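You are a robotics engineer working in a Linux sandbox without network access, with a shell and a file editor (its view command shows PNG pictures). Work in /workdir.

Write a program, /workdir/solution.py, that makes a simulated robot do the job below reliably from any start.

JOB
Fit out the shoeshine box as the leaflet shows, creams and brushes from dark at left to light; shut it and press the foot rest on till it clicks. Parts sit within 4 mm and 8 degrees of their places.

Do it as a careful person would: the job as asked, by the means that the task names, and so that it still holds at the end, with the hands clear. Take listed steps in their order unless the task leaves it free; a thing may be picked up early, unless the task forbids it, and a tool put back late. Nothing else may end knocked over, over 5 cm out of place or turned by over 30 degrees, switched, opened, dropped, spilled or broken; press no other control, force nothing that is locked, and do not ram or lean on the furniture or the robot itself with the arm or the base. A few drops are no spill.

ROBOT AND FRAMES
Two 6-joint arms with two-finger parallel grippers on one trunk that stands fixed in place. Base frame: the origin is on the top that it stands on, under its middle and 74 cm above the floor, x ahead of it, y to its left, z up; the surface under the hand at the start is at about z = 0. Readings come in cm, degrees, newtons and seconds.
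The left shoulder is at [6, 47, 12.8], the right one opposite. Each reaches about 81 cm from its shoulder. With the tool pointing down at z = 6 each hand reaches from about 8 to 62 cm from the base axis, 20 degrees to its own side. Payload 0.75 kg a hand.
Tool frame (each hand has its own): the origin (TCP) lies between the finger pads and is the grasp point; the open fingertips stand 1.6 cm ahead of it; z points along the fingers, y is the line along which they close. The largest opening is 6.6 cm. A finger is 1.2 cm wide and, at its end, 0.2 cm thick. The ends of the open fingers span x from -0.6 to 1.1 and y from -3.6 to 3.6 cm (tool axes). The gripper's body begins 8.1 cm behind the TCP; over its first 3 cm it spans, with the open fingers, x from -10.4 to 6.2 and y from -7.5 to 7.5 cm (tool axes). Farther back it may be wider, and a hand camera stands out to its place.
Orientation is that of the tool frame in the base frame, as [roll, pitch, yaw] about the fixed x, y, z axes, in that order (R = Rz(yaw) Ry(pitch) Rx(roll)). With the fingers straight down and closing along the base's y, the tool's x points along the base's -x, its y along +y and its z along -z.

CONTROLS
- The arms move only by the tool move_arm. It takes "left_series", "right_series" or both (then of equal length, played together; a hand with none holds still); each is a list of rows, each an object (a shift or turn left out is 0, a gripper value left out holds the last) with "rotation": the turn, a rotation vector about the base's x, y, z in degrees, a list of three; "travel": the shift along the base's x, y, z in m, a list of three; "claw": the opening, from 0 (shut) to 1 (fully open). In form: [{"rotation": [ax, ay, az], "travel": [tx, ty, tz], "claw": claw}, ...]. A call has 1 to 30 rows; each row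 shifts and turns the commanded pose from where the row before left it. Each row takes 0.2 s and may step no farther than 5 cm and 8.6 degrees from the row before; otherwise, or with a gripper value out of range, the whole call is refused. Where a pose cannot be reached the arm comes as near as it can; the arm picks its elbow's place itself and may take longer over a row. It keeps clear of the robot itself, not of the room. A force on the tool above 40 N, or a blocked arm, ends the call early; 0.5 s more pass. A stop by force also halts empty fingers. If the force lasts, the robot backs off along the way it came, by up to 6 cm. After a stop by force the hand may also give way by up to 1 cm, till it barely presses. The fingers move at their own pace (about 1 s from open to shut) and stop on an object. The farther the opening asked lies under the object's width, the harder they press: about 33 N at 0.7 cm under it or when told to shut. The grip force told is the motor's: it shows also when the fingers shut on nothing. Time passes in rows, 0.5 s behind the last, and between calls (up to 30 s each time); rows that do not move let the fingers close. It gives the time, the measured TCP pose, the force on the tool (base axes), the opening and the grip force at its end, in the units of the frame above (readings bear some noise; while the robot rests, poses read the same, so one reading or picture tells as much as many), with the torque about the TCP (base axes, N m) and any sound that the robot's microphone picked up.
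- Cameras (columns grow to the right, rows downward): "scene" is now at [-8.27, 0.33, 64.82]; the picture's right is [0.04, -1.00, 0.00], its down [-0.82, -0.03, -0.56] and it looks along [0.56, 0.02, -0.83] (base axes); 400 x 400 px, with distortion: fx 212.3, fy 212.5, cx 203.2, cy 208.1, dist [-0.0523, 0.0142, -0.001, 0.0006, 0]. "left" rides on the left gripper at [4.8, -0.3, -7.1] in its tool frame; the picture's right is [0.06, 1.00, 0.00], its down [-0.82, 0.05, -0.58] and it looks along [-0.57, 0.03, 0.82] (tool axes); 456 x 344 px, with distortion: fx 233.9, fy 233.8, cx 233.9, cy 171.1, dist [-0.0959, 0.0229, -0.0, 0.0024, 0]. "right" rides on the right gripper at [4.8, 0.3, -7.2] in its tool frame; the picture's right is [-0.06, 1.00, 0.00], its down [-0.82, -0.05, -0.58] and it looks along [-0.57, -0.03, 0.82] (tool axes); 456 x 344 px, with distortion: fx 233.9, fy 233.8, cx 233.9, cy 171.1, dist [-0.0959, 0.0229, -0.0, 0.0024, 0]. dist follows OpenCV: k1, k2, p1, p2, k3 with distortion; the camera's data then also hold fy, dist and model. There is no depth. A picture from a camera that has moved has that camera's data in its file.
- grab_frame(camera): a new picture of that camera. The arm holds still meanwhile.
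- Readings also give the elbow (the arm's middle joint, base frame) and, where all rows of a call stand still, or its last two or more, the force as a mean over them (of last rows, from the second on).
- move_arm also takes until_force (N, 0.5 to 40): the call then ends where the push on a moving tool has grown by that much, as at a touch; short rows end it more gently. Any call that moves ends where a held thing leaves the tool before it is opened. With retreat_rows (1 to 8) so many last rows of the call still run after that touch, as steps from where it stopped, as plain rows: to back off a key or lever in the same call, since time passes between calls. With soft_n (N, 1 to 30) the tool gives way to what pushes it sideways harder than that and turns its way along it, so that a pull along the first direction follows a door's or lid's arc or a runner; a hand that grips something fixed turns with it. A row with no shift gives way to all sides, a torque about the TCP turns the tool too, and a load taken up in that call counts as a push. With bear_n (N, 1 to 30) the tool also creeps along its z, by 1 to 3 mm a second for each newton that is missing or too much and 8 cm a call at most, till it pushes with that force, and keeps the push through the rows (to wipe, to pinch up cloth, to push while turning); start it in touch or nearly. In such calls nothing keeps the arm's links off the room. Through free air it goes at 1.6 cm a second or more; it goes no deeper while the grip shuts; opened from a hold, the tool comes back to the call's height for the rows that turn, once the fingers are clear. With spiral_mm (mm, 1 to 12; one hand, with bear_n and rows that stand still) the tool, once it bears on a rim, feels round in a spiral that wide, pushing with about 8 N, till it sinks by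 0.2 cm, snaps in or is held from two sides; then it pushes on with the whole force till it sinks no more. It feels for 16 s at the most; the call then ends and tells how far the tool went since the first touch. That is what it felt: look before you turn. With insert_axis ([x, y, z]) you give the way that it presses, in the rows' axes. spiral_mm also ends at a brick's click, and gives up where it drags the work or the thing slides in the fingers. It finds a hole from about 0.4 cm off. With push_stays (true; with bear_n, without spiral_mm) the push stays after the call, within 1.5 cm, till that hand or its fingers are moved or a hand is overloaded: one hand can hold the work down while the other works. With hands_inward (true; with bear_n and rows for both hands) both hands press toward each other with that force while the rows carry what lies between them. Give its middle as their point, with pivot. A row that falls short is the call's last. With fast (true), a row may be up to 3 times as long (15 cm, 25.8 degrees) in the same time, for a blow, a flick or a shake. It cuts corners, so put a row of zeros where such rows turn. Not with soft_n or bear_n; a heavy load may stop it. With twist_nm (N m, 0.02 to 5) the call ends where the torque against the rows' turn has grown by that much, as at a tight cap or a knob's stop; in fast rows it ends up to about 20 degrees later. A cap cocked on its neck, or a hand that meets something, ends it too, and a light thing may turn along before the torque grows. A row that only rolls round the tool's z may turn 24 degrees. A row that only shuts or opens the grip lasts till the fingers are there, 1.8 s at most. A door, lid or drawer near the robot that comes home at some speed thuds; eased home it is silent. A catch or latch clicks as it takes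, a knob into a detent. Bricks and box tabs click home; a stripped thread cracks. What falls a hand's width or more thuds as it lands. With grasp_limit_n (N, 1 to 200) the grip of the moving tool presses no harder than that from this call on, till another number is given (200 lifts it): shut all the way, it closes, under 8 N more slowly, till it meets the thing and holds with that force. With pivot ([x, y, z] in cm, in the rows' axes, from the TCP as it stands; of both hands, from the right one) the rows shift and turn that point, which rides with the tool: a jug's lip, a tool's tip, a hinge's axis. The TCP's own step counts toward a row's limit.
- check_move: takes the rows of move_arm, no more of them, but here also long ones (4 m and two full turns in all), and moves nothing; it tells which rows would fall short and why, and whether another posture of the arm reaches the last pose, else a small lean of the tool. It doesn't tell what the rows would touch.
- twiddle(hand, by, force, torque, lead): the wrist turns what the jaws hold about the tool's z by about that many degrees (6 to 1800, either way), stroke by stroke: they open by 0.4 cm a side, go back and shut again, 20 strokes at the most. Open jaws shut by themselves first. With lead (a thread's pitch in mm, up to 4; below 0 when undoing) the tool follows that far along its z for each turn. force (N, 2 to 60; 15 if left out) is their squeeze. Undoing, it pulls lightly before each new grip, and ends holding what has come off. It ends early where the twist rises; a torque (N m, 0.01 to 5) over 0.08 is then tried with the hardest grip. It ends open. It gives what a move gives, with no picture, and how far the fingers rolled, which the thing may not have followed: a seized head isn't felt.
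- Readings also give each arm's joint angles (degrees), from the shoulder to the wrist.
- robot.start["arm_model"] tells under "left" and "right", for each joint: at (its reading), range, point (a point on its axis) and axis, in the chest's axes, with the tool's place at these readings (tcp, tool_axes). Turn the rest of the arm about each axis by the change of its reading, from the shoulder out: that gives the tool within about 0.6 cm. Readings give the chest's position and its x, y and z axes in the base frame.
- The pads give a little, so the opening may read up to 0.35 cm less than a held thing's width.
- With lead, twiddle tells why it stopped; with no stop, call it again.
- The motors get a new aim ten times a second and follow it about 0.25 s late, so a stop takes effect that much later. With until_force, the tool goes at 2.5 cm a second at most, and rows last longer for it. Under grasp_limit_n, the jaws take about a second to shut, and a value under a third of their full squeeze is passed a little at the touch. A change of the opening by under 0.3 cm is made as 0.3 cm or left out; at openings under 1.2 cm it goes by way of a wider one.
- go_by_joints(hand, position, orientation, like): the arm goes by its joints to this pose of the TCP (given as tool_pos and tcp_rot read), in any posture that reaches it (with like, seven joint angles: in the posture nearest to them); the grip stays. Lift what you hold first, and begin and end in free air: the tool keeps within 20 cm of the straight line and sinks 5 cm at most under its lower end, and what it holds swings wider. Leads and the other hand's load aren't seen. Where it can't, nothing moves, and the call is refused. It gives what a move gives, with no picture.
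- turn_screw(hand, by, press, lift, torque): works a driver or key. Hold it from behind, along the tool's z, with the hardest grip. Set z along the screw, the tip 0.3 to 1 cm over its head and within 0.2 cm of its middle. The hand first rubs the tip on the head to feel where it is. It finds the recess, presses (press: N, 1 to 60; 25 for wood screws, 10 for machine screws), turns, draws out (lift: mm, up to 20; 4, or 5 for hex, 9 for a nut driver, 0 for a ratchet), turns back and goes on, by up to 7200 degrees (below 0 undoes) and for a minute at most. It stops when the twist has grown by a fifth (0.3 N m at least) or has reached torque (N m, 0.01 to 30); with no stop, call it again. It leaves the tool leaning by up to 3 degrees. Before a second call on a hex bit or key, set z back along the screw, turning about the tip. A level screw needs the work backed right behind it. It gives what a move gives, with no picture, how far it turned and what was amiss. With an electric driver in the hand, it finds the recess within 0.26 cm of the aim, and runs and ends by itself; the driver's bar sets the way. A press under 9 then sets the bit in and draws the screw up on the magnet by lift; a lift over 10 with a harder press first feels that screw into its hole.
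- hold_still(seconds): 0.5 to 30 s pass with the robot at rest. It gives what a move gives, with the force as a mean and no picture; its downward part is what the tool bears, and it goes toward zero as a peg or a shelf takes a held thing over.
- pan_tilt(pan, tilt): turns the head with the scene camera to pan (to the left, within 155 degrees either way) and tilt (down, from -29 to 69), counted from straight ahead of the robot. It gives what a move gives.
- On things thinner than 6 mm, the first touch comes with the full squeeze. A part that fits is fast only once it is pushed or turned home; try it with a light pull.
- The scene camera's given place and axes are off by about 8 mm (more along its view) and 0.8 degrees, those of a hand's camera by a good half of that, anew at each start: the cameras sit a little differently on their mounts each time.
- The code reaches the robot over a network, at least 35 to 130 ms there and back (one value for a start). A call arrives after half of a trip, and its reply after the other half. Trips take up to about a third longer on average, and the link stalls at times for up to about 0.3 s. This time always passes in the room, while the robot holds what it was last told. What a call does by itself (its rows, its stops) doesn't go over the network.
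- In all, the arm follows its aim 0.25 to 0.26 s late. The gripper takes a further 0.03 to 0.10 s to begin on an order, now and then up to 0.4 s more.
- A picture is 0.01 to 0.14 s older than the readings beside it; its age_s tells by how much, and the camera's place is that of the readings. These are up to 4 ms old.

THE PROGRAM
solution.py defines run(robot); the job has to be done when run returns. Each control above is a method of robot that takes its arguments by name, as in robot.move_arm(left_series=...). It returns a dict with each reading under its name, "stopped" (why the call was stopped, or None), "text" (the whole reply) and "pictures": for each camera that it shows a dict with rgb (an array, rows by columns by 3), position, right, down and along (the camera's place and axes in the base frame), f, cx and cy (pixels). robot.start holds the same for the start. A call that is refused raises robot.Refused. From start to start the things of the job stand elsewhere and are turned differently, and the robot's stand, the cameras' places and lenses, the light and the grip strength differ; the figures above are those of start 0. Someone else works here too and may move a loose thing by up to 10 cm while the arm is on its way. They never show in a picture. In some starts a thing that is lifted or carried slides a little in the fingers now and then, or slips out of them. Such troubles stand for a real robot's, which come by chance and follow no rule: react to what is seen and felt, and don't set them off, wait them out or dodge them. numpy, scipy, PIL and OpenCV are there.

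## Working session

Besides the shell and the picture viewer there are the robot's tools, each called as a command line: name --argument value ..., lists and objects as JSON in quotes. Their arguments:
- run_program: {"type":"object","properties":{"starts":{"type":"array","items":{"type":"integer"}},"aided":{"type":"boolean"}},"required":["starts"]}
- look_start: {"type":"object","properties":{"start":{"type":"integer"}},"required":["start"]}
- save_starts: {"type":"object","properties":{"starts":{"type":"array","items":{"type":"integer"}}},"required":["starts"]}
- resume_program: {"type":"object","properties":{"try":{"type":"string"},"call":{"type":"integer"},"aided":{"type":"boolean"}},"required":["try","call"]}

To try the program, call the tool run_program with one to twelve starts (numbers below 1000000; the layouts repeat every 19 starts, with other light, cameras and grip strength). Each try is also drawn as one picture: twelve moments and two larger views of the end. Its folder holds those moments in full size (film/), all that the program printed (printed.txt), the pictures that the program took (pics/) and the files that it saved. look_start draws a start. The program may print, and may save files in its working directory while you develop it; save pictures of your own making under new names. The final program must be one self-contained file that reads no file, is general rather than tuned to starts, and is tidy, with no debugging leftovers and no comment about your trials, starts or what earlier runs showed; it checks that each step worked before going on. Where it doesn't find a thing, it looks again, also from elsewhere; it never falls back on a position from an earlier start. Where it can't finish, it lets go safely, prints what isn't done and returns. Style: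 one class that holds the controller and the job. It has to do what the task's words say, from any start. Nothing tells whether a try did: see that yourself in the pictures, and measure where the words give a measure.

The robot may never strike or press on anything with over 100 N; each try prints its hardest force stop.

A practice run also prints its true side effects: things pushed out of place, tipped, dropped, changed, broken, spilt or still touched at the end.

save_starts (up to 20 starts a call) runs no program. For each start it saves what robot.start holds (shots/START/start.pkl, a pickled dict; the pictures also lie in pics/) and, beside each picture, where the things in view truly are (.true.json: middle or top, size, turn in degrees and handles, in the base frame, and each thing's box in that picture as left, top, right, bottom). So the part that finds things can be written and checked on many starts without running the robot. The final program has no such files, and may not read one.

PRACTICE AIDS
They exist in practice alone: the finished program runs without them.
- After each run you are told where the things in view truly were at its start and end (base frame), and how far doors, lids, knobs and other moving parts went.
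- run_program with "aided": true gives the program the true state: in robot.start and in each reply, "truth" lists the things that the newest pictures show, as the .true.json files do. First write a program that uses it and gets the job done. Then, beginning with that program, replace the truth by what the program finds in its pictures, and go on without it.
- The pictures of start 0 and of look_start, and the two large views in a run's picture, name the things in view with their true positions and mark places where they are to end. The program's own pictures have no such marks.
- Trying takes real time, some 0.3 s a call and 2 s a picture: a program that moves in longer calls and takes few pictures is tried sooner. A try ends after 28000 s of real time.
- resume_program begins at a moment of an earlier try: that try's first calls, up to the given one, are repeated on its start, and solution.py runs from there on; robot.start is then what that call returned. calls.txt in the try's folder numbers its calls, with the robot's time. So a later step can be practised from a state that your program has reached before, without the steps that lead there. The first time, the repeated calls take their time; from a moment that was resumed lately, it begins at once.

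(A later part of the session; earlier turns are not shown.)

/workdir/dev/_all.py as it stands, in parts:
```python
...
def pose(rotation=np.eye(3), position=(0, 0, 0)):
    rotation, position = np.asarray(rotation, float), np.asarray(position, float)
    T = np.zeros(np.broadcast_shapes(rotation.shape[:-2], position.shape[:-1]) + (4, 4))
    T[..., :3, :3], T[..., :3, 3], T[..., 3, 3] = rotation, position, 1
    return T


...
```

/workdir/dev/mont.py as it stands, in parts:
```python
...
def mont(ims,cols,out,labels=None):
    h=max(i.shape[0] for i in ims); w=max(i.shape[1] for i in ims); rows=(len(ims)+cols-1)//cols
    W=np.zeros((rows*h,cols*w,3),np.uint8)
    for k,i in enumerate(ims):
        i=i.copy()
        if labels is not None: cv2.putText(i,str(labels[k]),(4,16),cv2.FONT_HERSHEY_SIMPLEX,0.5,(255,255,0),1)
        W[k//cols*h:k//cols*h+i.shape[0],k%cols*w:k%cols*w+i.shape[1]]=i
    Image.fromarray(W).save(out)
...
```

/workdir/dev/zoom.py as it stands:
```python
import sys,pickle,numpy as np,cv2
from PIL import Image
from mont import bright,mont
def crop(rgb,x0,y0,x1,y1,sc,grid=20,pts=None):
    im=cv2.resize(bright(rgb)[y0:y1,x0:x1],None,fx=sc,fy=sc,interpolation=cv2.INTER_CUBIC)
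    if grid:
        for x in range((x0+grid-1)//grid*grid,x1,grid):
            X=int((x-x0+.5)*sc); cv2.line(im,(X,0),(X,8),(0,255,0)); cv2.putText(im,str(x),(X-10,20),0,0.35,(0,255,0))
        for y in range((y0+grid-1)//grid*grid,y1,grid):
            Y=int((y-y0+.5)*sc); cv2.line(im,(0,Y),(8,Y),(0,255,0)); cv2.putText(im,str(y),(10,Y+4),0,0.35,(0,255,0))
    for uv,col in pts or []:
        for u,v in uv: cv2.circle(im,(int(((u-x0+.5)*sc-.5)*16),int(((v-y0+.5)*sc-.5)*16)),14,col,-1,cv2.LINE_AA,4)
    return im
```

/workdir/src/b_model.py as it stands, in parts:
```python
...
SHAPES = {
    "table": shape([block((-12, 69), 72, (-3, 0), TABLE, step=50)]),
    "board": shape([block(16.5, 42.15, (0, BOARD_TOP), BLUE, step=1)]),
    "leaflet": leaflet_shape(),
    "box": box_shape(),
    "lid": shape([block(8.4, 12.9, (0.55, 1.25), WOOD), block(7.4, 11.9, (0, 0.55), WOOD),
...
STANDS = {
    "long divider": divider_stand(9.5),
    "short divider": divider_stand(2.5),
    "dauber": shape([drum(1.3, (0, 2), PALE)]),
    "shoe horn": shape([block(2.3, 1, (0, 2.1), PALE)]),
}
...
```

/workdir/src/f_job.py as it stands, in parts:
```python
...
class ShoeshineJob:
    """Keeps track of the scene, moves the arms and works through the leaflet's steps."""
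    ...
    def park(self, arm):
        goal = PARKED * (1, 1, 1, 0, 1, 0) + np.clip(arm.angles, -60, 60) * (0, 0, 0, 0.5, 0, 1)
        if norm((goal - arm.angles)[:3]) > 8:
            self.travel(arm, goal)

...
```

```bash
cd /workdir && cat src/z_dev.py dev/lib.py dev/dry.py dev/sh.py; ls shots | head -40; ls
```

```text
# DEV HOOKS
import pickle, time, traceback, os
np.set_printoptions(precision=2, suppress=True, linewidth=200)
LAYOUT=[('board',50.5,3.85,0,0),('box',47,-.5,.9,0),('lid',50.5,-29.8,.9,90),('long divider',63,-1,.9,0),('short divider',39,21,.9,90),('short divider',39,26,.9,90),('short divider',39,31,.9,90),('black cream',49,30.5,.9,0),('brown cream',49,38.5,.9,0),('white cream',49,22.5,.9,0),('black brush',63.2,37.5,.9,0),('cream brush',56,37.5,.9,0),('dauber',56.5,21,.9,0),('dauber',56.5,27,.9,0),('shoe horn',39,39,.9,0),('foot rest',63.3,23.1,.9,0)]
J=ShoeshineJob
LOG=[]
OUT=open('dev.txt','w',buffering=1)
def P(*a): print(*a,file=OUT)
def dev_survey(self):
    t=[t for t in self.robot.start['truth'] if 'leaflet' in t['name']][0]
    self.add_thing('leaflet',at(*t['centre'][:2],0,t['yaw']-90),spread((.3,.3,.05,.1,.1,.7)))
    for k,*v in LAYOUT:
        self.add_thing(k,at(*v),spread((.3,.3,.02,.05,.05,.5)))
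        if k in STANDS: self.add_thing('stand',at(*v),spread((.3,.3,.02,.05,.05,.5)),body=STANDS[k])
    self.look(self.head)
    for arm in self.arms:
        s=1 if arm.name=='left' else -1
        for target in ((50,30*s,2),(47,8*s,4)):
            tools=viewpoints(arm.mount,np.array(target,float),(26,30),(10,25,40)).reshape(-1,4,4)
            c=reach_cost(arm,[tools],WIDEST,self.obstacles(arm),(4,7))+.003*norm(solve(arm,tools)-arm.angles)
            self.travel(arm,solve(arm,tools[c.argmin()])); cam=self.look(arm.eye); f=self.check_mount(arm,cam)
            P('mount',f and round(f.quality,2),twist(inv(arm.mount)@arm.eye.local),'errors',arm.errors)
        self.park(arm)
class Spy:
    def __init__(s,r): s.r=r; s.start=r.start; s.Refused=r.Refused; s.n=0; s.last={}; s.pic=None; s.clock=0
    def __getattr__(s,k):
        def f(**kw):
            s.n+=1; r=getattr(s.r,k)(**kw); s.clock=r.get('clock',s.clock)
            if k=='grab_frame': s.pic=r
            else:
                s.last=r
                extra=[l for l in r['text'].split('\n') if not l.startswith(('clock','left_','right_','chest','head')) and 'joints allow' not in l]+[str([r[h+'_wrist_force'] for h in HANDS])]
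                if r['stopped'] or 'bear_n' in kw or any(w in r['text'] for w in('sound','click','thud','reach')): P('  !!',s.n,r['stopped'],' | '.join(extra)[:400])
            return r
        return f
def wrap(name,after=None,before=None):
    old=getattr(J,name)
    def new(self,*a,**k):
        if before: before(self,*a,**k)
        r=old(self,*a,**k)
        if after: after(self,r,*a,**k)
        return r
    setattr(J,name,new)
def after_look(self,cam,eye,last=None):
    r=self.robot.pic
    LOG.append(dict(n=self.robot.n,eye=eye.name,C=self.place_of(eye),pic={k:v for k,v in r['pictures'][eye.name].items() if k!='rgb'},truth=r.get('truth'),last=last and last.kind,
        things=[(t.kind,[k for k,v in {**SHAPES,**{'+'+k:v for k,v in STANDS.items()}}.items() if v is t.body][0],self.place_of(t),getattr(t,'fit',None) and (t.fit.quality,t.fit.amount,t.fit.u@t.fit.u)) for t in self.things],
        arms=[(a.angles,a.width,a.pose,a.fore_pose,a.upper_pose,a.errors,a.reading) for a in self.arms]))
    f=last and last.fit; b=self.thing('box').fit if any(t.kind=='box' for t in self.things) else None
    d=lambda f: f and 'q%.2f n%.0f u%.0f'%(f.quality,f.amount,f.u@f.u)
    P('  look',self.robot.n,eye.name,'box',d(b),'|',last and last.kind,d(f),'|',last and (twist(inv(self.seat_of(self.now))@self.place_of(last)) if norm(self.seat_of(self.now)[:3,3]-self.place_of(last)[:3,3])<12 else twist(self.place_of(last))))
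def desc(T): return 'p%s z%s cam%s'%(T[:3,3].round(1),T[:3,2].round(2),T[:3,0].round(1))
wrap('look',after_look)
def before_step(self,step):
    self.now=step; P('STEP',step,STEPS[step][0],'call',self.robot.n,'clock',self.robot.clock,'cpu',round(time.process_time()))
    r=self.robot; self.robot=None
    names={id(v):k for k,v in {**SHAPES,**{'+'+k:v for k,v in STANDS.items()}}.items()}; B=[t.body for t in self.things]
    for t in self.things: t.body=names[id(t.body)]; t.fit=None
    pickle.dump(self.__dict__,open('ckpt%d.pkl'%r.n,'wb'))
    for t,b in zip(self.things,B): t.body=b
    self.robot=r
wrap('do_step',before=before_step)
wrap('plan_pick',lambda s,r,th,st: P(' plan',r.arm.name,'%.2f'%r.cost,desc(s.place_of(th)@r.tool),solve(r.arm,s.place_of(th)@r.tool).round()))
wrap('attach',lambda s,r,arm,th,g,h: P(' holds',s.robot.n,arm.name,'width',arm.width,'miss',twist(h@g)))
wrap('put_in',before=lambda s,th,st,rel: P(' put',th.parent.name,twist(rel),desc(s.seat_of(st)@rel@inv(th.local)),solve(th.parent,s.seat_of(st)@rel@inv(th.local)).round()))
wrap('plan_handover',lambda s,r,th,st: P(' way %.2f'%r.cost,desc(inv(th.local)),'->',desc(r.grip),'at',twist(r.part).round()))
def after_move(tag):
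    def f(s,r,arm,*a,**k):
        if arm.held and norm(s.seat_of(s.now)[:3,3]-s.place_of(arm.held)[:3,3])<12:
            P('   ',tag,s.robot.n,twist(inv(s.seat_of(s.now))@s.place_of(arm.held)),'F',s.robot.last[arm.name+'_wrist_force'],arm.width)
    return f
wrap('feel_in',lambda s,r,*a: P('  felt',r,'mode',a[-1],'h %.2f'%s.height_of(*a[:2]),'box',twist(s.place_of(s.thing('box')))[[0,1,5]])); wrap('spiral',after_move('spiral')); wrap('shake',after_move('shake')); wrap('nudge',after_move('nudge')); wrap('glide',after_move('glide'))
J.now_hook=lambda s,st: (st>3) if int(os.getcwd().split('start')[-1])%2==0 else st<9
def run(robot):
    job=J(Spy(robot)); first=0
    try:
        if CKPT:
            r=job.robot; job.__dict__=pickle.load(open(CKPT,'rb')); job.robot=r; r.n=int(CKPT.split('ckpt')[-1][:-4]); first=job.now
            for t in job.things: t.body=STANDS[t.body[1:]] if t.body[0]=='+' else SHAPES[t.body]
        else:
            job.now=0; job.raise_arms(); dev_survey(job)
        for step in range(first,LAST+1):
            if step in SKIP: continue
            if job.now_hook(step): continue
            job.do_step(step)
    except Exception: traceback.print_exc(file=OUT); print(traceback.format_exc()[-200:])
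    pickle.dump(LOG,open('log.pkl','wb')); OUT.close()
import sys,pickle,json,time,glob,os
_src=''.join(open(f).read() for f in sorted(glob.glob('/workdir/src/[a-y]_*.py')))
open('/workdir/dev/_all.py','w').write(_src)
exec(compile(_src,'/workdir/dev/_all.py','exec'))
from zoom import crop
from mont import mont
np.set_printoptions(precision=2,suppress=True,linewidth=220)
def start(s): return pickle.load(open(f'/workdir/shots/{s}/start.pkl','rb'))
def truth(s): return json.load(open(f'/workdir/shots/{s}/pics/000_scene.true.json'))['things']
LAYOUT=[('table',0,0,0,0),('board',50.5,3.85,0,0),('box',47,-.5,.9,0),('lid',50.5,-29.8,.9,90),('long divider',63,-1,.9,0),('short divider',39,21,.9,90),('short divider',39,26,.9,90),('short divider',39,31,.9,90),('black cream',49,30.5,.9,0),('brown cream',49,38.5,.9,0),('white cream',49,22.5,.9,0),('black brush',63.2,37.5,.9,0),('cream brush',56,37.5,.9,0),('dauber',56.5,21,.9,0),('dauber',56.5,27,.9,0),('shoe horn',39,39,.9,0),('foot rest',63.3,23.1,.9,0)]
def leaflet(s):
    t=[t for t in truth(s) if 'leaflet' in t['name']][0]; return at(*t['centre'][:2],0,t['yaw']-90)
def layout(s): return [(k,at(*v)) for k,*v in LAYOUT]+[('leaflet',leaflet(s))]
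def draw(rgb,fits,box=None,sc=1):
    pts=[]
    for f in fits:
        if f is not None: e=f.edges; pts+=[(e.pixel[e.found>0.4],(0,255,0)),(e.pixel[e.found<=0.4],(255,0,255))]
    return crop(rgb,*(box or (0,0,rgb.shape[1],rgb.shape[0])),sc,0,pts)
import sys,pickle,json,os,types,numpy as np
os.makedirs('/tmp/dry',exist_ok=True); os.chdir('/tmp/dry')
exec(compile(open('/workdir/solution.py').read(),'/workdir/solution.py','exec'))
class Fake:
    Refused=ValueError
    def __init__(s,n):
        s.start=pickle.load(open(f'/workdir/shots/{n}/start.pkl','rb')); s.start['truth']=json.load(open(f'/workdir/shots/{n}/pics/000_scene.true.json'))['things']
        s.T={h:tool_reading(s.start,h) for h in HANDS}; s.w={h:6.61 for h in HANDS}; s.t=0
    def move_arm(s,**k):
        for h in HANDS:
            for r in k.get(h+'_series',[]):
                s.t+=.2; s.T[h]=pose(motion(np.r_[0,0,0,r.get('rotation',[0,0,0])])[:3,:3]@s.T[h][:3,:3],s.T[h][:3,3]+100*np.array(r.get('travel',[0,0,0])))
                if 'claw' in r: s.w[h]=r['claw']*6.61 or WID[0]
        s.t+=.5; o=dict(stopped=None,text='',clock=round(s.t))
        for h in HANDS: o.update({h+'_tcp_rot':Rotation.from_matrix(s.T[h][:3,:3]).as_euler('xyz',degrees=True),h+'_tool_pos':s.T[h][:3,3],h+'_gripper_width':s.w[h],h+'_wrist_force':[0,0,0]})
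        return o
WID=[0]; PLAY=PLAY*0+1e-6
wrap('take_hold',before=lambda s,arm,th,g,w,t: WID.__setitem__(0,w))
J.look=lambda s,*a: None; J.check_mount=lambda s,*a: None
OUT=sys.stdout
def P(*a):
    if not a[0].startswith(('  ','mount',' holds')): print(*a)
LAST=13; J.now_hook=lambda s,st: False; J.feel_in=lambda s,*a: True
class NoClose:
    def __getattr__(s,k): return (lambda: None) if k=='close' else getattr(sys.stdout,k)
OUT=NoClose()
for n in sys.argv[1:]: print('START',n); run(Fake(int(n)))
import sys,re
# sh.py RUN START STEP [looks]
L=open(f'/workdir/runs/{sys.argv[1]}_start{sys.argv[2]}/dev.txt').read().split('STEP ')
for st in sys.argv[3].split(','):
  for b in [b for b in L if b.split(' ')[0]==st]:
    on=len(sys.argv)>5
    for l in b.split('\n'):
        on|=l.startswith(' put')
        if not on or l.startswith(('  File','    ~','    r=','    self','Traceback','    job','    ^')): continue
        if l.startswith('  look'):
            if len(sys.argv)<5: continue
            l=re.sub(r'box q(\S+) n\S+ u\S+ \| [a-z ]+? q',r'b\1 q',l)
        l=re.sub(r'\s+',' ',l).replace('[ ','[').replace(' ]',']').replace(', ',' ')
        l=re.sub(r'(?<![0-9])0\.(?=[0-9])','.',l); print(l[:int(110 if '!!' not in l else 420)])
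0
1
10
11
12
13
14
15
16
17
18
2
3
4
5
6
7
8
9
__pycache__
build.sh
dev
pics
runs
shots
solution.py
src
start0
```

View /workdir/start0/pics/000_scene.png

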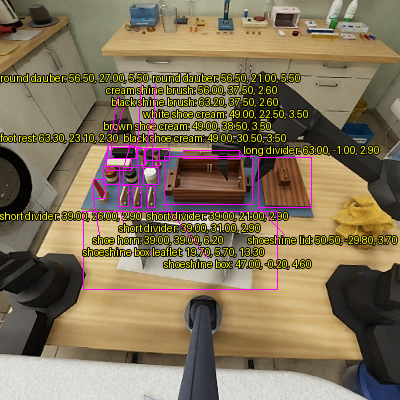

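```bash
cd /workdir
ls runs/015_start1 runs/015_start1/film; ls runs/015_start1/pics | wc -l; python3 dev/sh.py 015 1 13 l a | head -60; cat shots/0/pics/000_scene.true.json | head -c 2500
```

```text
runs/015_start1:
calls.txt
ckpt15.pkl
ckpt203.pkl
ckpt278.pkl
ckpt353.pkl
ckpt81.pkl
dev.txt
film
film.png
log.pkl
pics
printed.txt
solution.py

runs/015_start1/film:
00_0s.png
01_22s.png
02_50s.png
03_77s.png
04_133s.png
05_187s.png
06_220s.png
07_302s.png
08_397s.png
09_507s.png
10_627s.png
11_764s.png
346
13 shoe horn call 353 clock 686.9 cpu 29
 plan left 3.89 p[39.7 39.2 5.2] z[-.5 0. -.87] cam[-.9 0. .5] [-10. 26. 94. -5. 90. -9.]
 look 357 left box None | shoe horn q.75 n26 u1 | [38.8 39.32 .9 -.06 -.04 .13]
 look 359 left box None | shoe horn q.66 n24 u1 | [38.86 39.36 .89 .06 .04 -.3]
 holds 361 left width .29 miss [-.09 -.1 -0. -.17 .04 .5]
 look 363 left box None | shoe horn None | [38.94 39.41 3.99 -.1 .14 -.53]
 way 1.50 p[.8 0. 4.3] z[-.5 -0. -.87] cam[-.9 -0. .5] -> p[-.9 0. 9.9] z[.94 0. -.34] cam[-.3 0. -.9] at [42.
 look 366 left box None | shoe horn None | [43.04 -1.12 16.21 -14.78 -16.73 84.62]
 look 370 right box None | shoe horn q.80 n10 u1 | [43.09 -1.17 16.01 -14.54 -16.62 84.83]
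 look 372 right box None | shoe horn q.60 n14 u1 | [43.04 -1.17 15.97 -15.06 -16.47 84.88]
 holds 378 right width .29 miss [-.22 -.12 .34 -6.54 4.92 3.32]
 look 380 left b.54 q.36 n12 u1 | [43.47 -.28 16.23 -18.44 -20.73 80.19]
 put right [0. 0. .1 0. 0. 0.] p[45. -15.7 11.3] z[.97 .03 -.25] cam[-.2 -0. -1.] [57. 21. 117. -107. 57. 139.
 look 386 left box None | shoe horn q.81 n61 u4 | [3.28 2.25 7.97 8.69 -11.39 -4.38]
 look 387 right box None | shoe horn q.77 n19 u1 | [3.34 2.24 7.85 8.92 -11.4 -4.89]
 glide 388 [1.91 1.79 7.59 5.73 -6.16 -.7] F [2.8 3.3 23.1] .32
 look 389 left box None | shoe horn q.16 n66 u1 | [1.91 1.77 7.58 5.72 -6.14 -.72]
 look 390 right box None | shoe horn q.22 n19 u0 | [1.93 1.73 7.5 5.66 -6.13 -.84]
 glide 391 [1.38 1.37 6.83 5.92 -5.74 -1.74] F [-3.8 .4 33.3] .42
 !! 392 stopped in row 4 (right hand): the force on the tool passed its limit at 40 N (the readings are from after the stop); the commanded pose is now the measured one stops so far: 1 the hardest at 40 N | stopped in row 4 (right hand): the force on the tool passed its limit at 40 N (the readings are from after the stop); the commanded pose is now the measured one | [[-3.7 1.6 -1.7] [-.2 -.3 .5]]
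 return self.put_in(thing step release[0])
 ~~~~~~~~~~~^^^^^^^^^^^^^^^^^^^^^^^^^
 done = self.feel_in(thing step release mode)
 raise RuntimeError(f"the {arm.name} arm was stopped: {reply['stopped'] or 'out of reach'}")
RuntimeError: the right arm was stopped: stopped in row 4 (right hand): the force on the tool passed its limit

{"time_s": 0.0, "things": [{"name": "long divider", "centre": [63.0, -1.0, 2.9], "size": [23.8, 2.0, 4.0], "yaw": 90.0, "tilt": 0, "foot_top_z": [0.9, 4.9], "box": [183, 150, 239, 158]}, {"name": "short divider", "centre": [39.0, 21.0, 2.9], "size": [0.6, 7.0, 4.0], "yaw": 90.0, "tilt": 0, "foot_top_z": [0.9, 4.9], "box": [147, 186, 154, 207]}, {"name": "short divider", "centre": [39.0, 26.0, 2.9], "size": [0.6, 7.0, 4.0], "yaw": 90.0, "tilt": 0, "foot_top_z": [0.9, 4.9], "box": [133, 186, 141, 207]}, {"name": "short divider", "centre": [39.0, 31.0, 2.9], "size": [0.6, 7.0, 4.0], "yaw": 90.0, "tilt": 0, "foot_top_z": [0.9, 4.9], "box": [119, 185, 128, 206]}, {"name": "black shoe cream", "centre": [49.0, 30.5, 3.5], "size": [4.7, 4.7, 5.2], "yaw": 90.0, "tilt": 0, "foot_top_z": [0.9, 6.1], "box": [123, 167, 138, 184]}, {"name": "brown shoe cream", "centre": [49.0, 38.5, 3.5], "size": [4.7, 4.7, 5.2], "yaw": 90.0, "tilt": 0, "foot_top_z": [0.9, 6.1], "box": [103, 166, 119, 184]}, {"name": "white shoe cream", "centre": [49.0, 22.5, 3.5], "size": [4.7, 4.7, 5.2], "yaw": 90.0, "tilt": 0, "foot_top_z": [0.9, 6.1], "box": [143, 167, 158, 184]}, {"name": "black shine brush", "centre": [63.2, 37.5, 2.6], "size": [10.0, 4.0, 3.4], "yaw": 90.0, "tilt": 0, "foot_top_z": [0.9, 4.3], "box": [111, 147, 136, 158]}, {"name": "cream shine brush", "centre": [56.0, 37.5, 2.6], "size": [10.0, 4.0, 3.4], "yaw": 90.0, "tilt": 0, "foot_top_z": [0.9, 4.3], "box": [106,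 158, 131, 170]}, {"name": "round dauber", "centre": [56.5, 21.0, 5.5], "size": [2.5, 2.5, 9.1], "yaw": 90.0, "tilt": 0, "foot_top_z": [0.9, 10.0], "box": [152, 149, 159, 165]}, {"name": "round dauber", "centre": [56.5, 27.0, 5.5], "size": [2.5, 2.5, 9.1], "yaw": 90.0, "tilt": 0, "foot_top_z": [0.9, 10.0], "box": [137, 148, 145, 165]}, {"name": "shoe horn", "centre": [39.0, 39.0, 6.2], "size": [0.4, 3.0, 10.5], "yaw": 90.0, "tilt": 0, "foot_top_z": [0.9, 11.4], "box": [93, 179, 105, 198]}, {"name": "shoeshine lid", "centre": [50.5, -29.8, 3.7], "size": [25.8, 16.8, 5.5], "yaw": 180.0, "tilt": 0, "foot_top_z": [0.9, 6.4], "box": [258, 157, 311, 207]}, {"name": "foot rest", "centre": [63.3, 23.1, 2.3], "size": [11.3, 5.2, 2.7], "yaw": 90.0, "tilt": 0, "foot_top_z": [0.9, 3.6], "box": [144, 148, 169, 160]}, {"name": "shoeshine box leaflet", "centre": [19.7, 5.7, 13.3], "size": [42.0, 19.3, 26.5], "yaw": 84.0, "tilt": 0, "foot_top_z": [0.0, 26.5], "box": [83, 211, 277, 289]}, {"name": "shoeshine box", "centre": [47.0, -0
```

```bash
cd /workdir && cat dev/mont.py; ls runs/015_start1/pics | tail -24; tail -12 runs/015_start1/calls.txt | cut -c1-200; cat runs/015_start1/printed.txt | tail -30 | cut -c1-300
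```

```text
import sys,pickle,numpy as np,cv2
from PIL import Image
def mont(ims,cols,out,labels=None):
    h=max(i.shape[0] for i in ims); w=max(i.shape[1] for i in ims); rows=(len(ims)+cols-1)//cols
    W=np.zeros((rows*h,cols*w,3),np.uint8)
    for k,i in enumerate(ims):
        i=i.copy()
        if labels is not None: cv2.putText(i,str(labels[k]),(4,16),cv2.FONT_HERSHEY_SIMPLEX,0.5,(255,255,0),1)
        W[k//cols*h:k//cols*h+i.shape[0],k%cols*w:k%cols*w+i.shape[1]]=i
    Image.fromarray(W).save(out)
def bright(im,g=0.7): return (255*np.clip(im/np.percentile(im,99),0,1)**g).astype(np.uint8)
if __name__=='__main__':
    L=pickle.load(open(sys.argv[1],'rb')); sc=float(sys.argv[2]); cols=int(sys.argv[3]); idx=[int(a) for a in sys.argv[4:]]
    mont([cv2.resize(bright(L[i][2]['pictures'][L[i][1]]['rgb']),None,fx=sc,fy=sc,interpolation=cv2.INTER_CUBIC) for i in idx],cols,'/workdir/pics/m.png',idx)
392_left.json
392_left.png
397_left.json
397_left.png
399_left.json
399_left.png
403_left.json
403_left.png
406_left.json
406_left.png
410_right.json
410_right.png
412_right.json
412_right.png
420_left.json
420_left.png
427_left.json
427_left.png
428_right.json
428_right.png
430_left.json
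430_left.png
431_right.json
431_right.png
381 740.5 s move_arm
382 747.2 s move_arm
383 750.8 s move_arm
384 752.2 s move_arm
385 756.8 s move_arm
386 756.9 s grab_frame
387 757.1 s grab_frame
388 759.9 s move_arm
389 760.0 s grab_frame
390 760.1 s grab_frame
391 762.1 s move_arm
392 763.7 s move_arm
ntimeError: the right arm was stopped: stopped in row 4 (right hand): the force on the tool passed its limit at 40 N (the readings are from after the stop); the commanded pose is now the measured one
```

View /workdir/runs/015_start1/film.png

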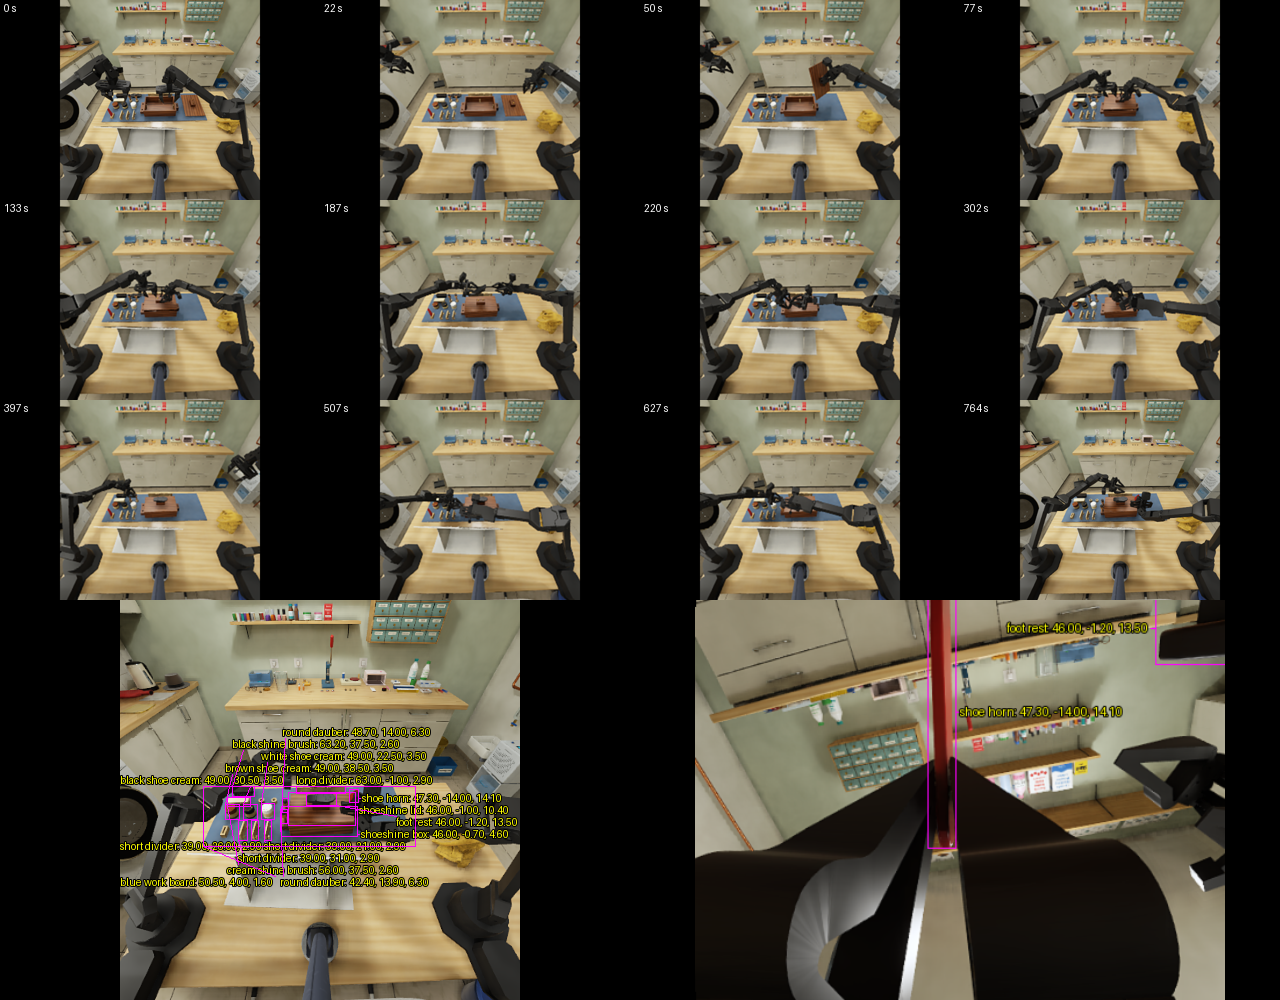

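```bash
cd /workdir && for s in 1 2 4 6 7 8; do echo S$s; grep -E "^STEP|felt" runs/015_start$s/dev.txt | sed -E 's/ +/ /g; s/call.*//; s/felt//; s/mode/m/; s/box//' | tr '\n' ';' | sed 's/STEP/\n/g' | cut -c1-260; echo; done
```

```text
S1

 9 lid ;  True m 1 h -0.07  [46.93 -0.55 -0.03];  True m 0 h -0.07  [46.74 -0.73 -0.24];  False m 0 h 0.67  [46.45 -0.89 0.14];  True m 1 h 0.18  [46.36 -0.96 0.28];  True m 0 h 0.10  [46.24 -1.13 1.16];
 10 foot rest ;  True m 1 h 0.28  [46.1 -1.03 1.88];  True m 0 h 0.09  [45.97 -0.82 1.77];  True m 0 h 0.09  [45.95 -0.72 1.66];  False m 1 h 0.90  [45.98 -0.8 2.19];  True m 0 h 0.06  [46.01 -0.82 2.15];
 11 dauber ;  True m 1 h 1.27  [45.98 -0.84 1.91];  True m 0 h 0.25  [45.97 -0.84 1.93];  True m 0 h 0.33  [45.95 -0.83 1.99];  True m 1 h 1.48  [45.99 -0.85 1.83];  False m 0 h 2.44  [45.98 -0.83 1.78];  True m 0 h 0.15  [45.98 -0.85 1.86];
 12 dauber ;  True m 1 h 1.35  [45.89 -0.87 1.71];  False m 0 h 2.40  [45.91 -0.86 1.75];  False m 0 h 2.35  [45.9 -0.87 1.74];  True m 1 h 1.56  [45.88 -0.86 1.72];  False m 0 h 2.44  [45.88 -0.88 1.73];  True m 0 h 0.26  [45.87 -0.86 1.7 ];
 13 shoe horn ;

S2

 0 long divider ;  True m 1 h 3.30  [46.83 -0.62 -0.61];  True m 0 h 0.12  [46.78 -0.56 -0.33];  False m 0 h 4.42  [46.77 -0.56 -0.33];  False m 1 h 4.10  [46.24 -0.68 0.77];  True m 0 h 0.22  [46.35 -0.75 1.18];
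 1 short divider ;  False m 1 h 4.30  [46.22 -0.74 1.36];  False m 0 h 4.53  [46.23 -0.73 1.45];  False m 0 h 4.53  [46.23 -0.75 1.49];  False m 1 h 4.34  [46.3 -0.75 1.46];  False m 0 h 4.36  [46.25 -0.72 1.53];  False m 0 h 4.33  [46.24 -0.73 1.54];  False m

S4

 0 long divider ;  True m 1 h 2.56  [46.94 -0.63 -0.08];  True m 0 h 3.36  [46.73 -0.46 0.26];  True m 0 h 2.88  [46.8 -0.58 0.39];  False m 1 h 4.23  [46.8 -0.61 0.4 ];  False m 0 h 4.22  [46.8 -0.62 0.4 ];  False m 0 h 4.19  [46.8 -0.62 0.4 ];  False m 1 h 4
 1 short divider ;  True m 1 h 3.24  [45.64 -0.47 -1.42];  True m 0 h 0.21  [45.46 -0.81 -1. ];  True m 0 h 0.33  [45.41 -0.85 -1. ];  True m 1 h 3.40  [45.39 -0.85 -0.85];  True m 0 h 0.35  [45.38 -0.84 -0.85];
 2 short divider ;  True m 1 h 2.94  [45.34 -0.83 -0.98];  True m 0 h 0.18  [45.35 -0.85 -1.06];  False m 0 h 3.95  [45.2 -0.81 -0.62];  True m 1 h 3.14  [45.17 -0.78 -0.63];  True m 0 h 0.39  [45.19 -0.79 -0.66];
 3 short divider ;

S6

 0 long divider ;  True m 1 h 2.63  [46.76 -0.75 -0.24];  True m 0 h 0.12  [46.54 -0.51 0.39];  True m 0 h 0.22  [46.71 -0.36 0.68];  False m 1 h 5.12  [46.36 -0.21 1.69];  False m 0 h 5.05  [46.36 -0.21 1.67];  False m 0 h 4.78  [46.36 -0.21 1.65];  False m 1

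S7

 9 lid ;  True m 1 h 0.03  [46.79 -0.5 -0.7 ];  True m 0 h -0.03  [46.87 -0.49 -0.42];  True m 0 h 0.00  [46.88 -0.46 -0.39];  True m 1 h 0.19  [46.85 -0.42 -0.56];  True m 0 h 0.03  [46.83 -0.39 -0.65];
 10 foot rest ;  True m 1 h 0.21  [46.94 -0.43 -0.29];  True m 0 h 0.17  [46.93 -0.4 -0.32];  True m 0 h 0.34  [46.93 -0.38 -0.26];  True m 1 h 0.24  [46.91 -0.38 -0.36];  True m 0 h 0.21  [46.92 -0.38 -0.33];
 11 dauber ;  True m 1 h 1.18  [46.97 -0.45 -0.04];  True m 0 h 0.28  [46.96 -0.48 -0.02];  False m 0 h 2.52  [46.9 -0.48 0.27];  True m 1 h 1.71  [46.9 -0.5 0.26];  True m 0 h 0.24  [46.88 -0.49 0.29];
 12 dauber ;

S8

 0 long divider ;  True m 1 h 3.41  [46.97 -0.66 0.08];  True m 0 h 2.22  [46.97 -0.67 0.1 ];  True m 0 h 2.42  [46.88 -0.72 0.2 ];  False m 1 h 5.66  [46.64 -0.82 -1.14];  False m 0 h 5.75  [46.42 -0.6 -1.99];  False m 0 h 4.67  [46.39 -0.57 -2.1 ];  False m 
```

```bash
cd /workdir && python3 dev/sh.py 015 4 3 l a | head -30; python3 dev/sh.py 015 7 12 l a | head -30;  grep -n -i -E "moved|someone" runs/015_start4/*.txt | head
```

```text
3 short divider call 313 clock 534.8 cpu 27
 plan left 6.02 p[42.5 30.9 4.5] z[-.5 -.04 -.87] cam[-.9 -.1 .5] [-18. 34. 81. -11. 93. -21.]
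 look 316 left b.68 q.58 n30 u0 | [39.06 30.77 .89 .04 -.05 89.8]
 look 318 left box None | short divider q.62 n25 u0 | [39.08 30.78 .9 .04 -.04 89.82]
 !! 320 stopped in row 4 (left hand): the force on the tool passed its limit at 45 N (the readings are from after the stop); the commanded pose is now the measured one stops so far: 1 the hardest at 45 N | stopped in row 4 (left hand): the force on the tool passed its limit at 45 N (the readings are from after the stop); the commanded pose is now the measured one | [[-2.2 1.2 .4] [-1.8 .1 -1.8]]
 held = self.take_hold(plan.arm thing plan.grip plan.width plan.tool)
 raise RuntimeError(f"the {arm.name} arm was stopped: {reply['stopped'] or 'out of reach'}")
RuntimeError: the left arm was stopped: stopped in row 4 (left hand): the force on the tool passed its limit a

12 dauber call 272 clock 454.1 cpu 22
 plan left .22 p[56.4 27.9 8.7] z[-0. -.87 -.5] cam[0. .5 -.9] [-2. 39. 78. -64. 75. 113.]
 look 276 left b.57 q.57 n51 u1 | [56.34 27.07 .88 -.01 -.06 -0.]
 look 278 left b.59 q.56 n46 u0 | [56.36 27.13 .88 -.17 -.14 -0.]
 holds 280 left width 2.34 miss [-.01 -.01 -.08 -.17 -.1 .47]
 look 282 left b.56 q.57 n52 u2 | [56.08 27.01 3.85 -1.71 .21 -.02]
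 put left [0. 0. .1 0. 0. 0.] p[50. 15. 9.2] z[0. -.85 -.52] cam[-0. .5 -.9] [-19. 32. 89. -69. 60. 110.]
 !! 285 stopped in row 23 (right hand): the arm was blocked (hand on something outside); the commanded pose is now the measured one stops so far: 1 | stopped in row 23 (right hand): the arm was blocked (hand on something outside); the commanded pose is now the measured one | [[.7 -.4 .9] [3.2 4.6 -1.1]]
 return self.put_in(thing step release[0])
 ~~~~~~~~~~~^^^^^^^^^^^^^^^^^^^^^^^^^
 return self.drive(arm resample(route lengths np.linspace(0 1 120)) 3.0)
 ~~~~~~~~~~^^^^^^^^^^^^^^^^^^^^^^^^^^^^^^^^^^^^^^^^^^^^^^^^^^^^^^^^^^^^
 raise RuntimeError(f"the {arm.name} arm was stopped: {reply['stopped'] or 'out of reach'}")
RuntimeError: the right arm was stopped: stopped in row 23 (right hand): the arm was blocked (hand on somethin
```

```bash
cd /workdir && cat > dev/pv.py <<'E'
# helpers to pair log entries with pictures
import pickle,glob,os,re,numpy as np
from PIL import Image
def load(run,s):
    d=f'/workdir/runs/{run}_start{s}'; L=pickle.load(open(d+'/log.pkl','rb'))
    P=sorted(glob.glob(d+'/pics/*.png'),key=lambda p:int(os.path.basename(p).split('_')[0]))
    P=[p for p in P if not os.path.basename(p).startswith('000')]
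    assert len(P)>=len(L),(len(P),len(L))
    for e,p in zip(L,P):
        assert p.endswith(e['eye']+'.png'),(p,e['eye']); e['file']=p
    return L
def rgb(e): return np.array(Image.open(e['file']).convert('RGB'))
E
cd dev; python3 - <<'E'
from pv import *; from mont import mont
L=load('015',4); print([(e['n'],e['eye']) for e in L[-6:]])
A=[rgb(e) for e in L[-4:]]
for e in L[-5:]: print(e['n'],[(t['name'],t['centre']) for t in e['truth'] if 'black shoe' in t['name']])
L=load('015',7); print([(e['n'],e['eye']) for e in L[-4:]]); A+=[rgb(e) for e in L[-1:]]
f=sorted(glob.glob('/workdir/runs/015_start7/film/*'))[-1]; A.append(np.array(Image.open(f).convert('RGB'))[:344,:456])
mont(A,3,'/workdir/pics/m.png')
E
tail -4 ../runs/015_start7/calls.txt
```

```text
[(308, 'right'), (309, 'left'), (312, 'right'), (313, 'left'), (316, 'left'), (318, 'left')]
309 [('black shoe cream', [49.0, 30.5, 3.5])]
312 [('black shoe cream', [49.0, 30.5, 3.5])]
313 [('black shoe cream', [49.0, 30.5, 3.5])]
316 [('black shoe cream', [44.8, 27.5, 3.5])]
318 [('black shoe cream', [44.8, 27.5, 3.5])]
[(272, 'left'), (276, 'left'), (278, 'left'), (282, 'left')]
282 472.2 s grab_frame
283 474.0 s move_arm
284 476.8 s move_arm
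285 481.9 s move_arm
```

View /workdir/pics/m.png

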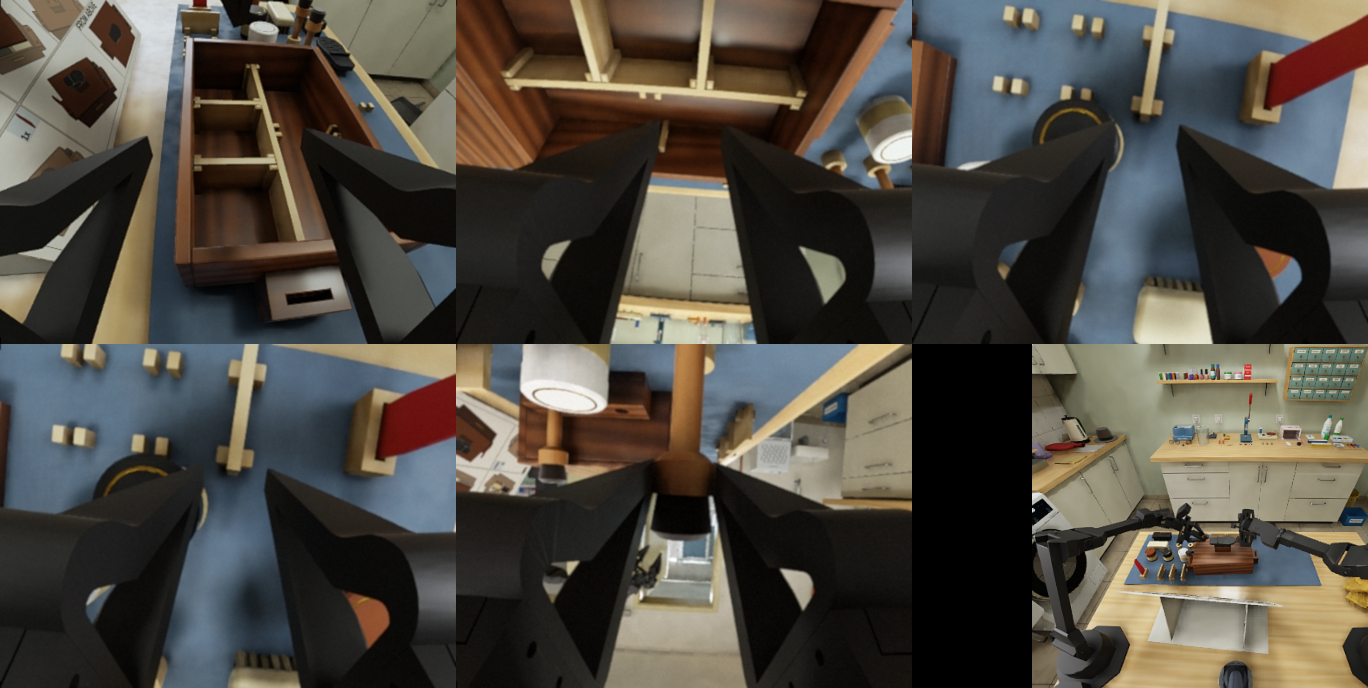

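```bash
cd /workdir && cat > dev/rp.py <<'E'
exec(open('/workdir/dev/lib.py').read())
from pv import load,rgb
def restore(run,s,n,e=None):
    job=ShoeshineJob.__new__(ShoeshineJob); job.__dict__=pickle.load(open(f'/workdir/runs/{run}_start{s}/ckpt{n}.pkl','rb'))
    for t in job.things: t.body=STANDS[t.body[1:]] if t.body[0]=='+' else SHAPES[t.body]
    return job
E
cd dev; python3 - <<'E'
exec(open('rp.py').read())
job=restore('015',7,272); L=load('015',7)
l,r=job.arms; print(r.angles,r.width, r.pose[:3,3], l.angles)
for e in L[-6:]: print(e['n'],e['eye'],[a[0].round() for a in e['arms']],[(t['name'],t['centre'],t['yaw']) for t in e['truth'] if t['name']=='shoeshine box'])
E
ls ../runs/015_start7/film; tail -14 ../runs/015_start7/calls.txt | tr '\n' ';'
```

```text
[ 73.26  39.78  63.16 -41.48  47.31  97.04] 6.6 [33.66 11.27 11.59] [-24.27  15.11 103.09 -57.    54.17  96.39]
268 left [array([-24.,  20., 105., -65.,  50., 106.]), array([ 73.,  40.,  63., -41.,  47.,  97.])] []
271 right [array([-24.,  15., 103., -57.,  54.,  96.]), array([ 73.,  40.,  63., -41.,  47.,  97.])] []
272 left [array([-24.,  15., 103., -57.,  54.,  96.]), array([ 73.,  40.,  63., -41.,  47.,  97.])] []
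276 left [array([  4.,  36.,  77., -61.,  81., 114.]), array([  0., -11.,  87., -16.,  74.,  57.])] []
278 left [array([  1.,  38.,  78., -63.,  78., 113.]), array([  0., -11.,  87., -16.,  74.,  57.])] [('shoeshine box', [47.0, -0.1, 4.6], 90.0)]
282 left [array([ -2.,  37.,  76., -63.,  77., 109.]), array([  0., -11.,  87., -16.,  74.,  57.])] [('shoeshine box', [47.0, -0.1, 4.6], 90.0)]
00_0s.png
01_22s.png
02_41s.png
03_66s.png
04_103s.png
05_127s.png
06_165s.png
07_199s.png
08_250s.png
09_322s.png
10_392s.png
11_482s.png
272 454.4 s grab_frame;273 461.6 s move_arm;274 462.4 s move_arm;275 465.6 s move_arm;276 465.6 s grab_frame;277 467.6 s move_arm;278 467.6 s grab_frame;279 469.2 s move_arm;280 470.4 s move_arm;281 472.1 s move_arm;282 472.2 s grab_frame;283 474.0 s move_arm;284 476.8 s move_arm;285 481.9 s move_arm;
```

```bash
cd /workdir/dev; python3 - <<'E'
exec(open('rp.py').read())
job=restore('015',7,272); L=load('015',7)
l,r=job.arms
for a in job.arms: print(a.name,'ang',a.angles,'read',a.reading,'cmd',a.command,'lead',a.lead,'err',a.errors)
e=L[-3]; print(e['arms'][1][0],e['arms'][1][5],e['arms'][1][6])
def send(s,arm,c): c=np.array(c); print(len(c)); print(c[::3]); print(c[-1])
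ShoeshineJob.send=send
job.park(r)
E
grep -n "!!" ../runs/015_start7/dev.txt | cut -c1-200 | tail -5; cat ../runs/015_start7/pics/*_left.json | tail -c 600
```

```text
left ang [-24.27  15.11 103.09 -57.    54.17  96.39] read [-24.95  14.89 103.71 -56.33  52.52  93.15] cmd [-23.93  13.25 100.65 -57.8   53.49  94.44] lead [ 0.94 -1.24 -2.45 -1.88  0.59  1.52] err [ 0.68 -0.15 -0.89 -0.77  1.66  3.23  0.47]
right ang [ 73.26  39.78  63.16 -41.48  47.31  97.04] read [ 73.66  40.41  62.85 -42.77  46.87  95.23] cmd [ 73.38  42.2   46.09 -31.89  62.19  82.66] lead [-0.47  1.7  -6.    6.    6.   -6.  ] err [-0.39  0.02  0.71  1.39  0.51  1.81 -0.58]
[  0.22 -10.81  86.62 -15.81  73.92  57.09] [-0.4   0.01  0.73  1.39  0.5   1.8  -0.58] [  0.62 -10.42  86.28 -17.15  73.53  55.29]
31
[[ 73.36  39.73  56.37 -36.91  52.66  89.41]
 [ 73.36  34.03  56.38 -36.91  52.68  89.41]
 [ 70.    29.11  57.73 -35.78  54.66  87.53]
 [ 62.28  25.53  58.66 -33.59  58.63  83.63]
 [ 52.99  21.22  59.77 -30.96  63.41  78.93]
 [ 42.58  16.39  61.02 -28.02  68.77  73.67]
 [ 31.84  11.4   62.31 -24.98  74.29  68.24]
 [ 21.67   6.68  63.53 -22.11  79.53  63.1 ]
 [ 12.64   2.48  64.61 -19.56  84.17  58.53]
 [  4.74  -1.19  65.55 -17.33  88.23  54.54]
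 [ -0.25  -3.51  66.15 -15.92  90.8   52.02]]
[ -0.25  -3.51  66.15 -15.92  90.8   52.02]
165:  !! 202 None heard: snap | [[2.9, -0.6, 1.1], [-4.9, -4.7, 29.5]]
193:  !! 239 None the left tool went since the first touch: [0.21, -0.15, -0.16] | [[0.8, 0.4, 4.3], [-0.2, -1.3, -0.2]]
203:  !! 247 None the left tool went since the first touch: [-0.18, 0.29, -0.17] | [[-2.8, 2.1, 5.4], [-0.7, -0.9, 0.2]]
225:  !! 266 None the left tool went since the first touch: [-0.22, 0.32, -0.19] | [[4.0, -1.6, 6.7], [0.7, -0.3, 0.2]]
239:  !! 285 stopped in row 23 (right hand): the arm was blocked (hand on something outside); the commanded pose is now the measured one stops so far: 1 | stopped in row 23 (right hand): the arm was b
 0.0229, -0.0, 0.0024, 0], "model": "radial", "age_s": 0.042}{"position": [55.54, 38.67, 9.15], "right": [0.9924, 0.0727, -0.0989], "down": [0.0936, 0.0725, 0.993], "along": [0.0794, -0.9947, 0.0651], "f": 233.9, "cx": 233.9, "cy": 171.1, "fy": 233.8, "dist": [-0.0959, 0.0229, -0.0, 0.0024, 0], "model": "radial", "age_s": 0.042}{"position": [55.44, 36.0, 10.67], "right": [0.9921, 0.0648, -0.1078], "down": [0.1031, 0.0718, 0.9921], "along": [0.0719, -0.9953, 0.0645], "f": 233.9, "cx": 233.9, "cy": 171.1, "fy": 233.8, "dist": [-0.0959, 0.0229, -0.0, 0.0024, 0], "model": "radial", "age_s": 0.043}
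```

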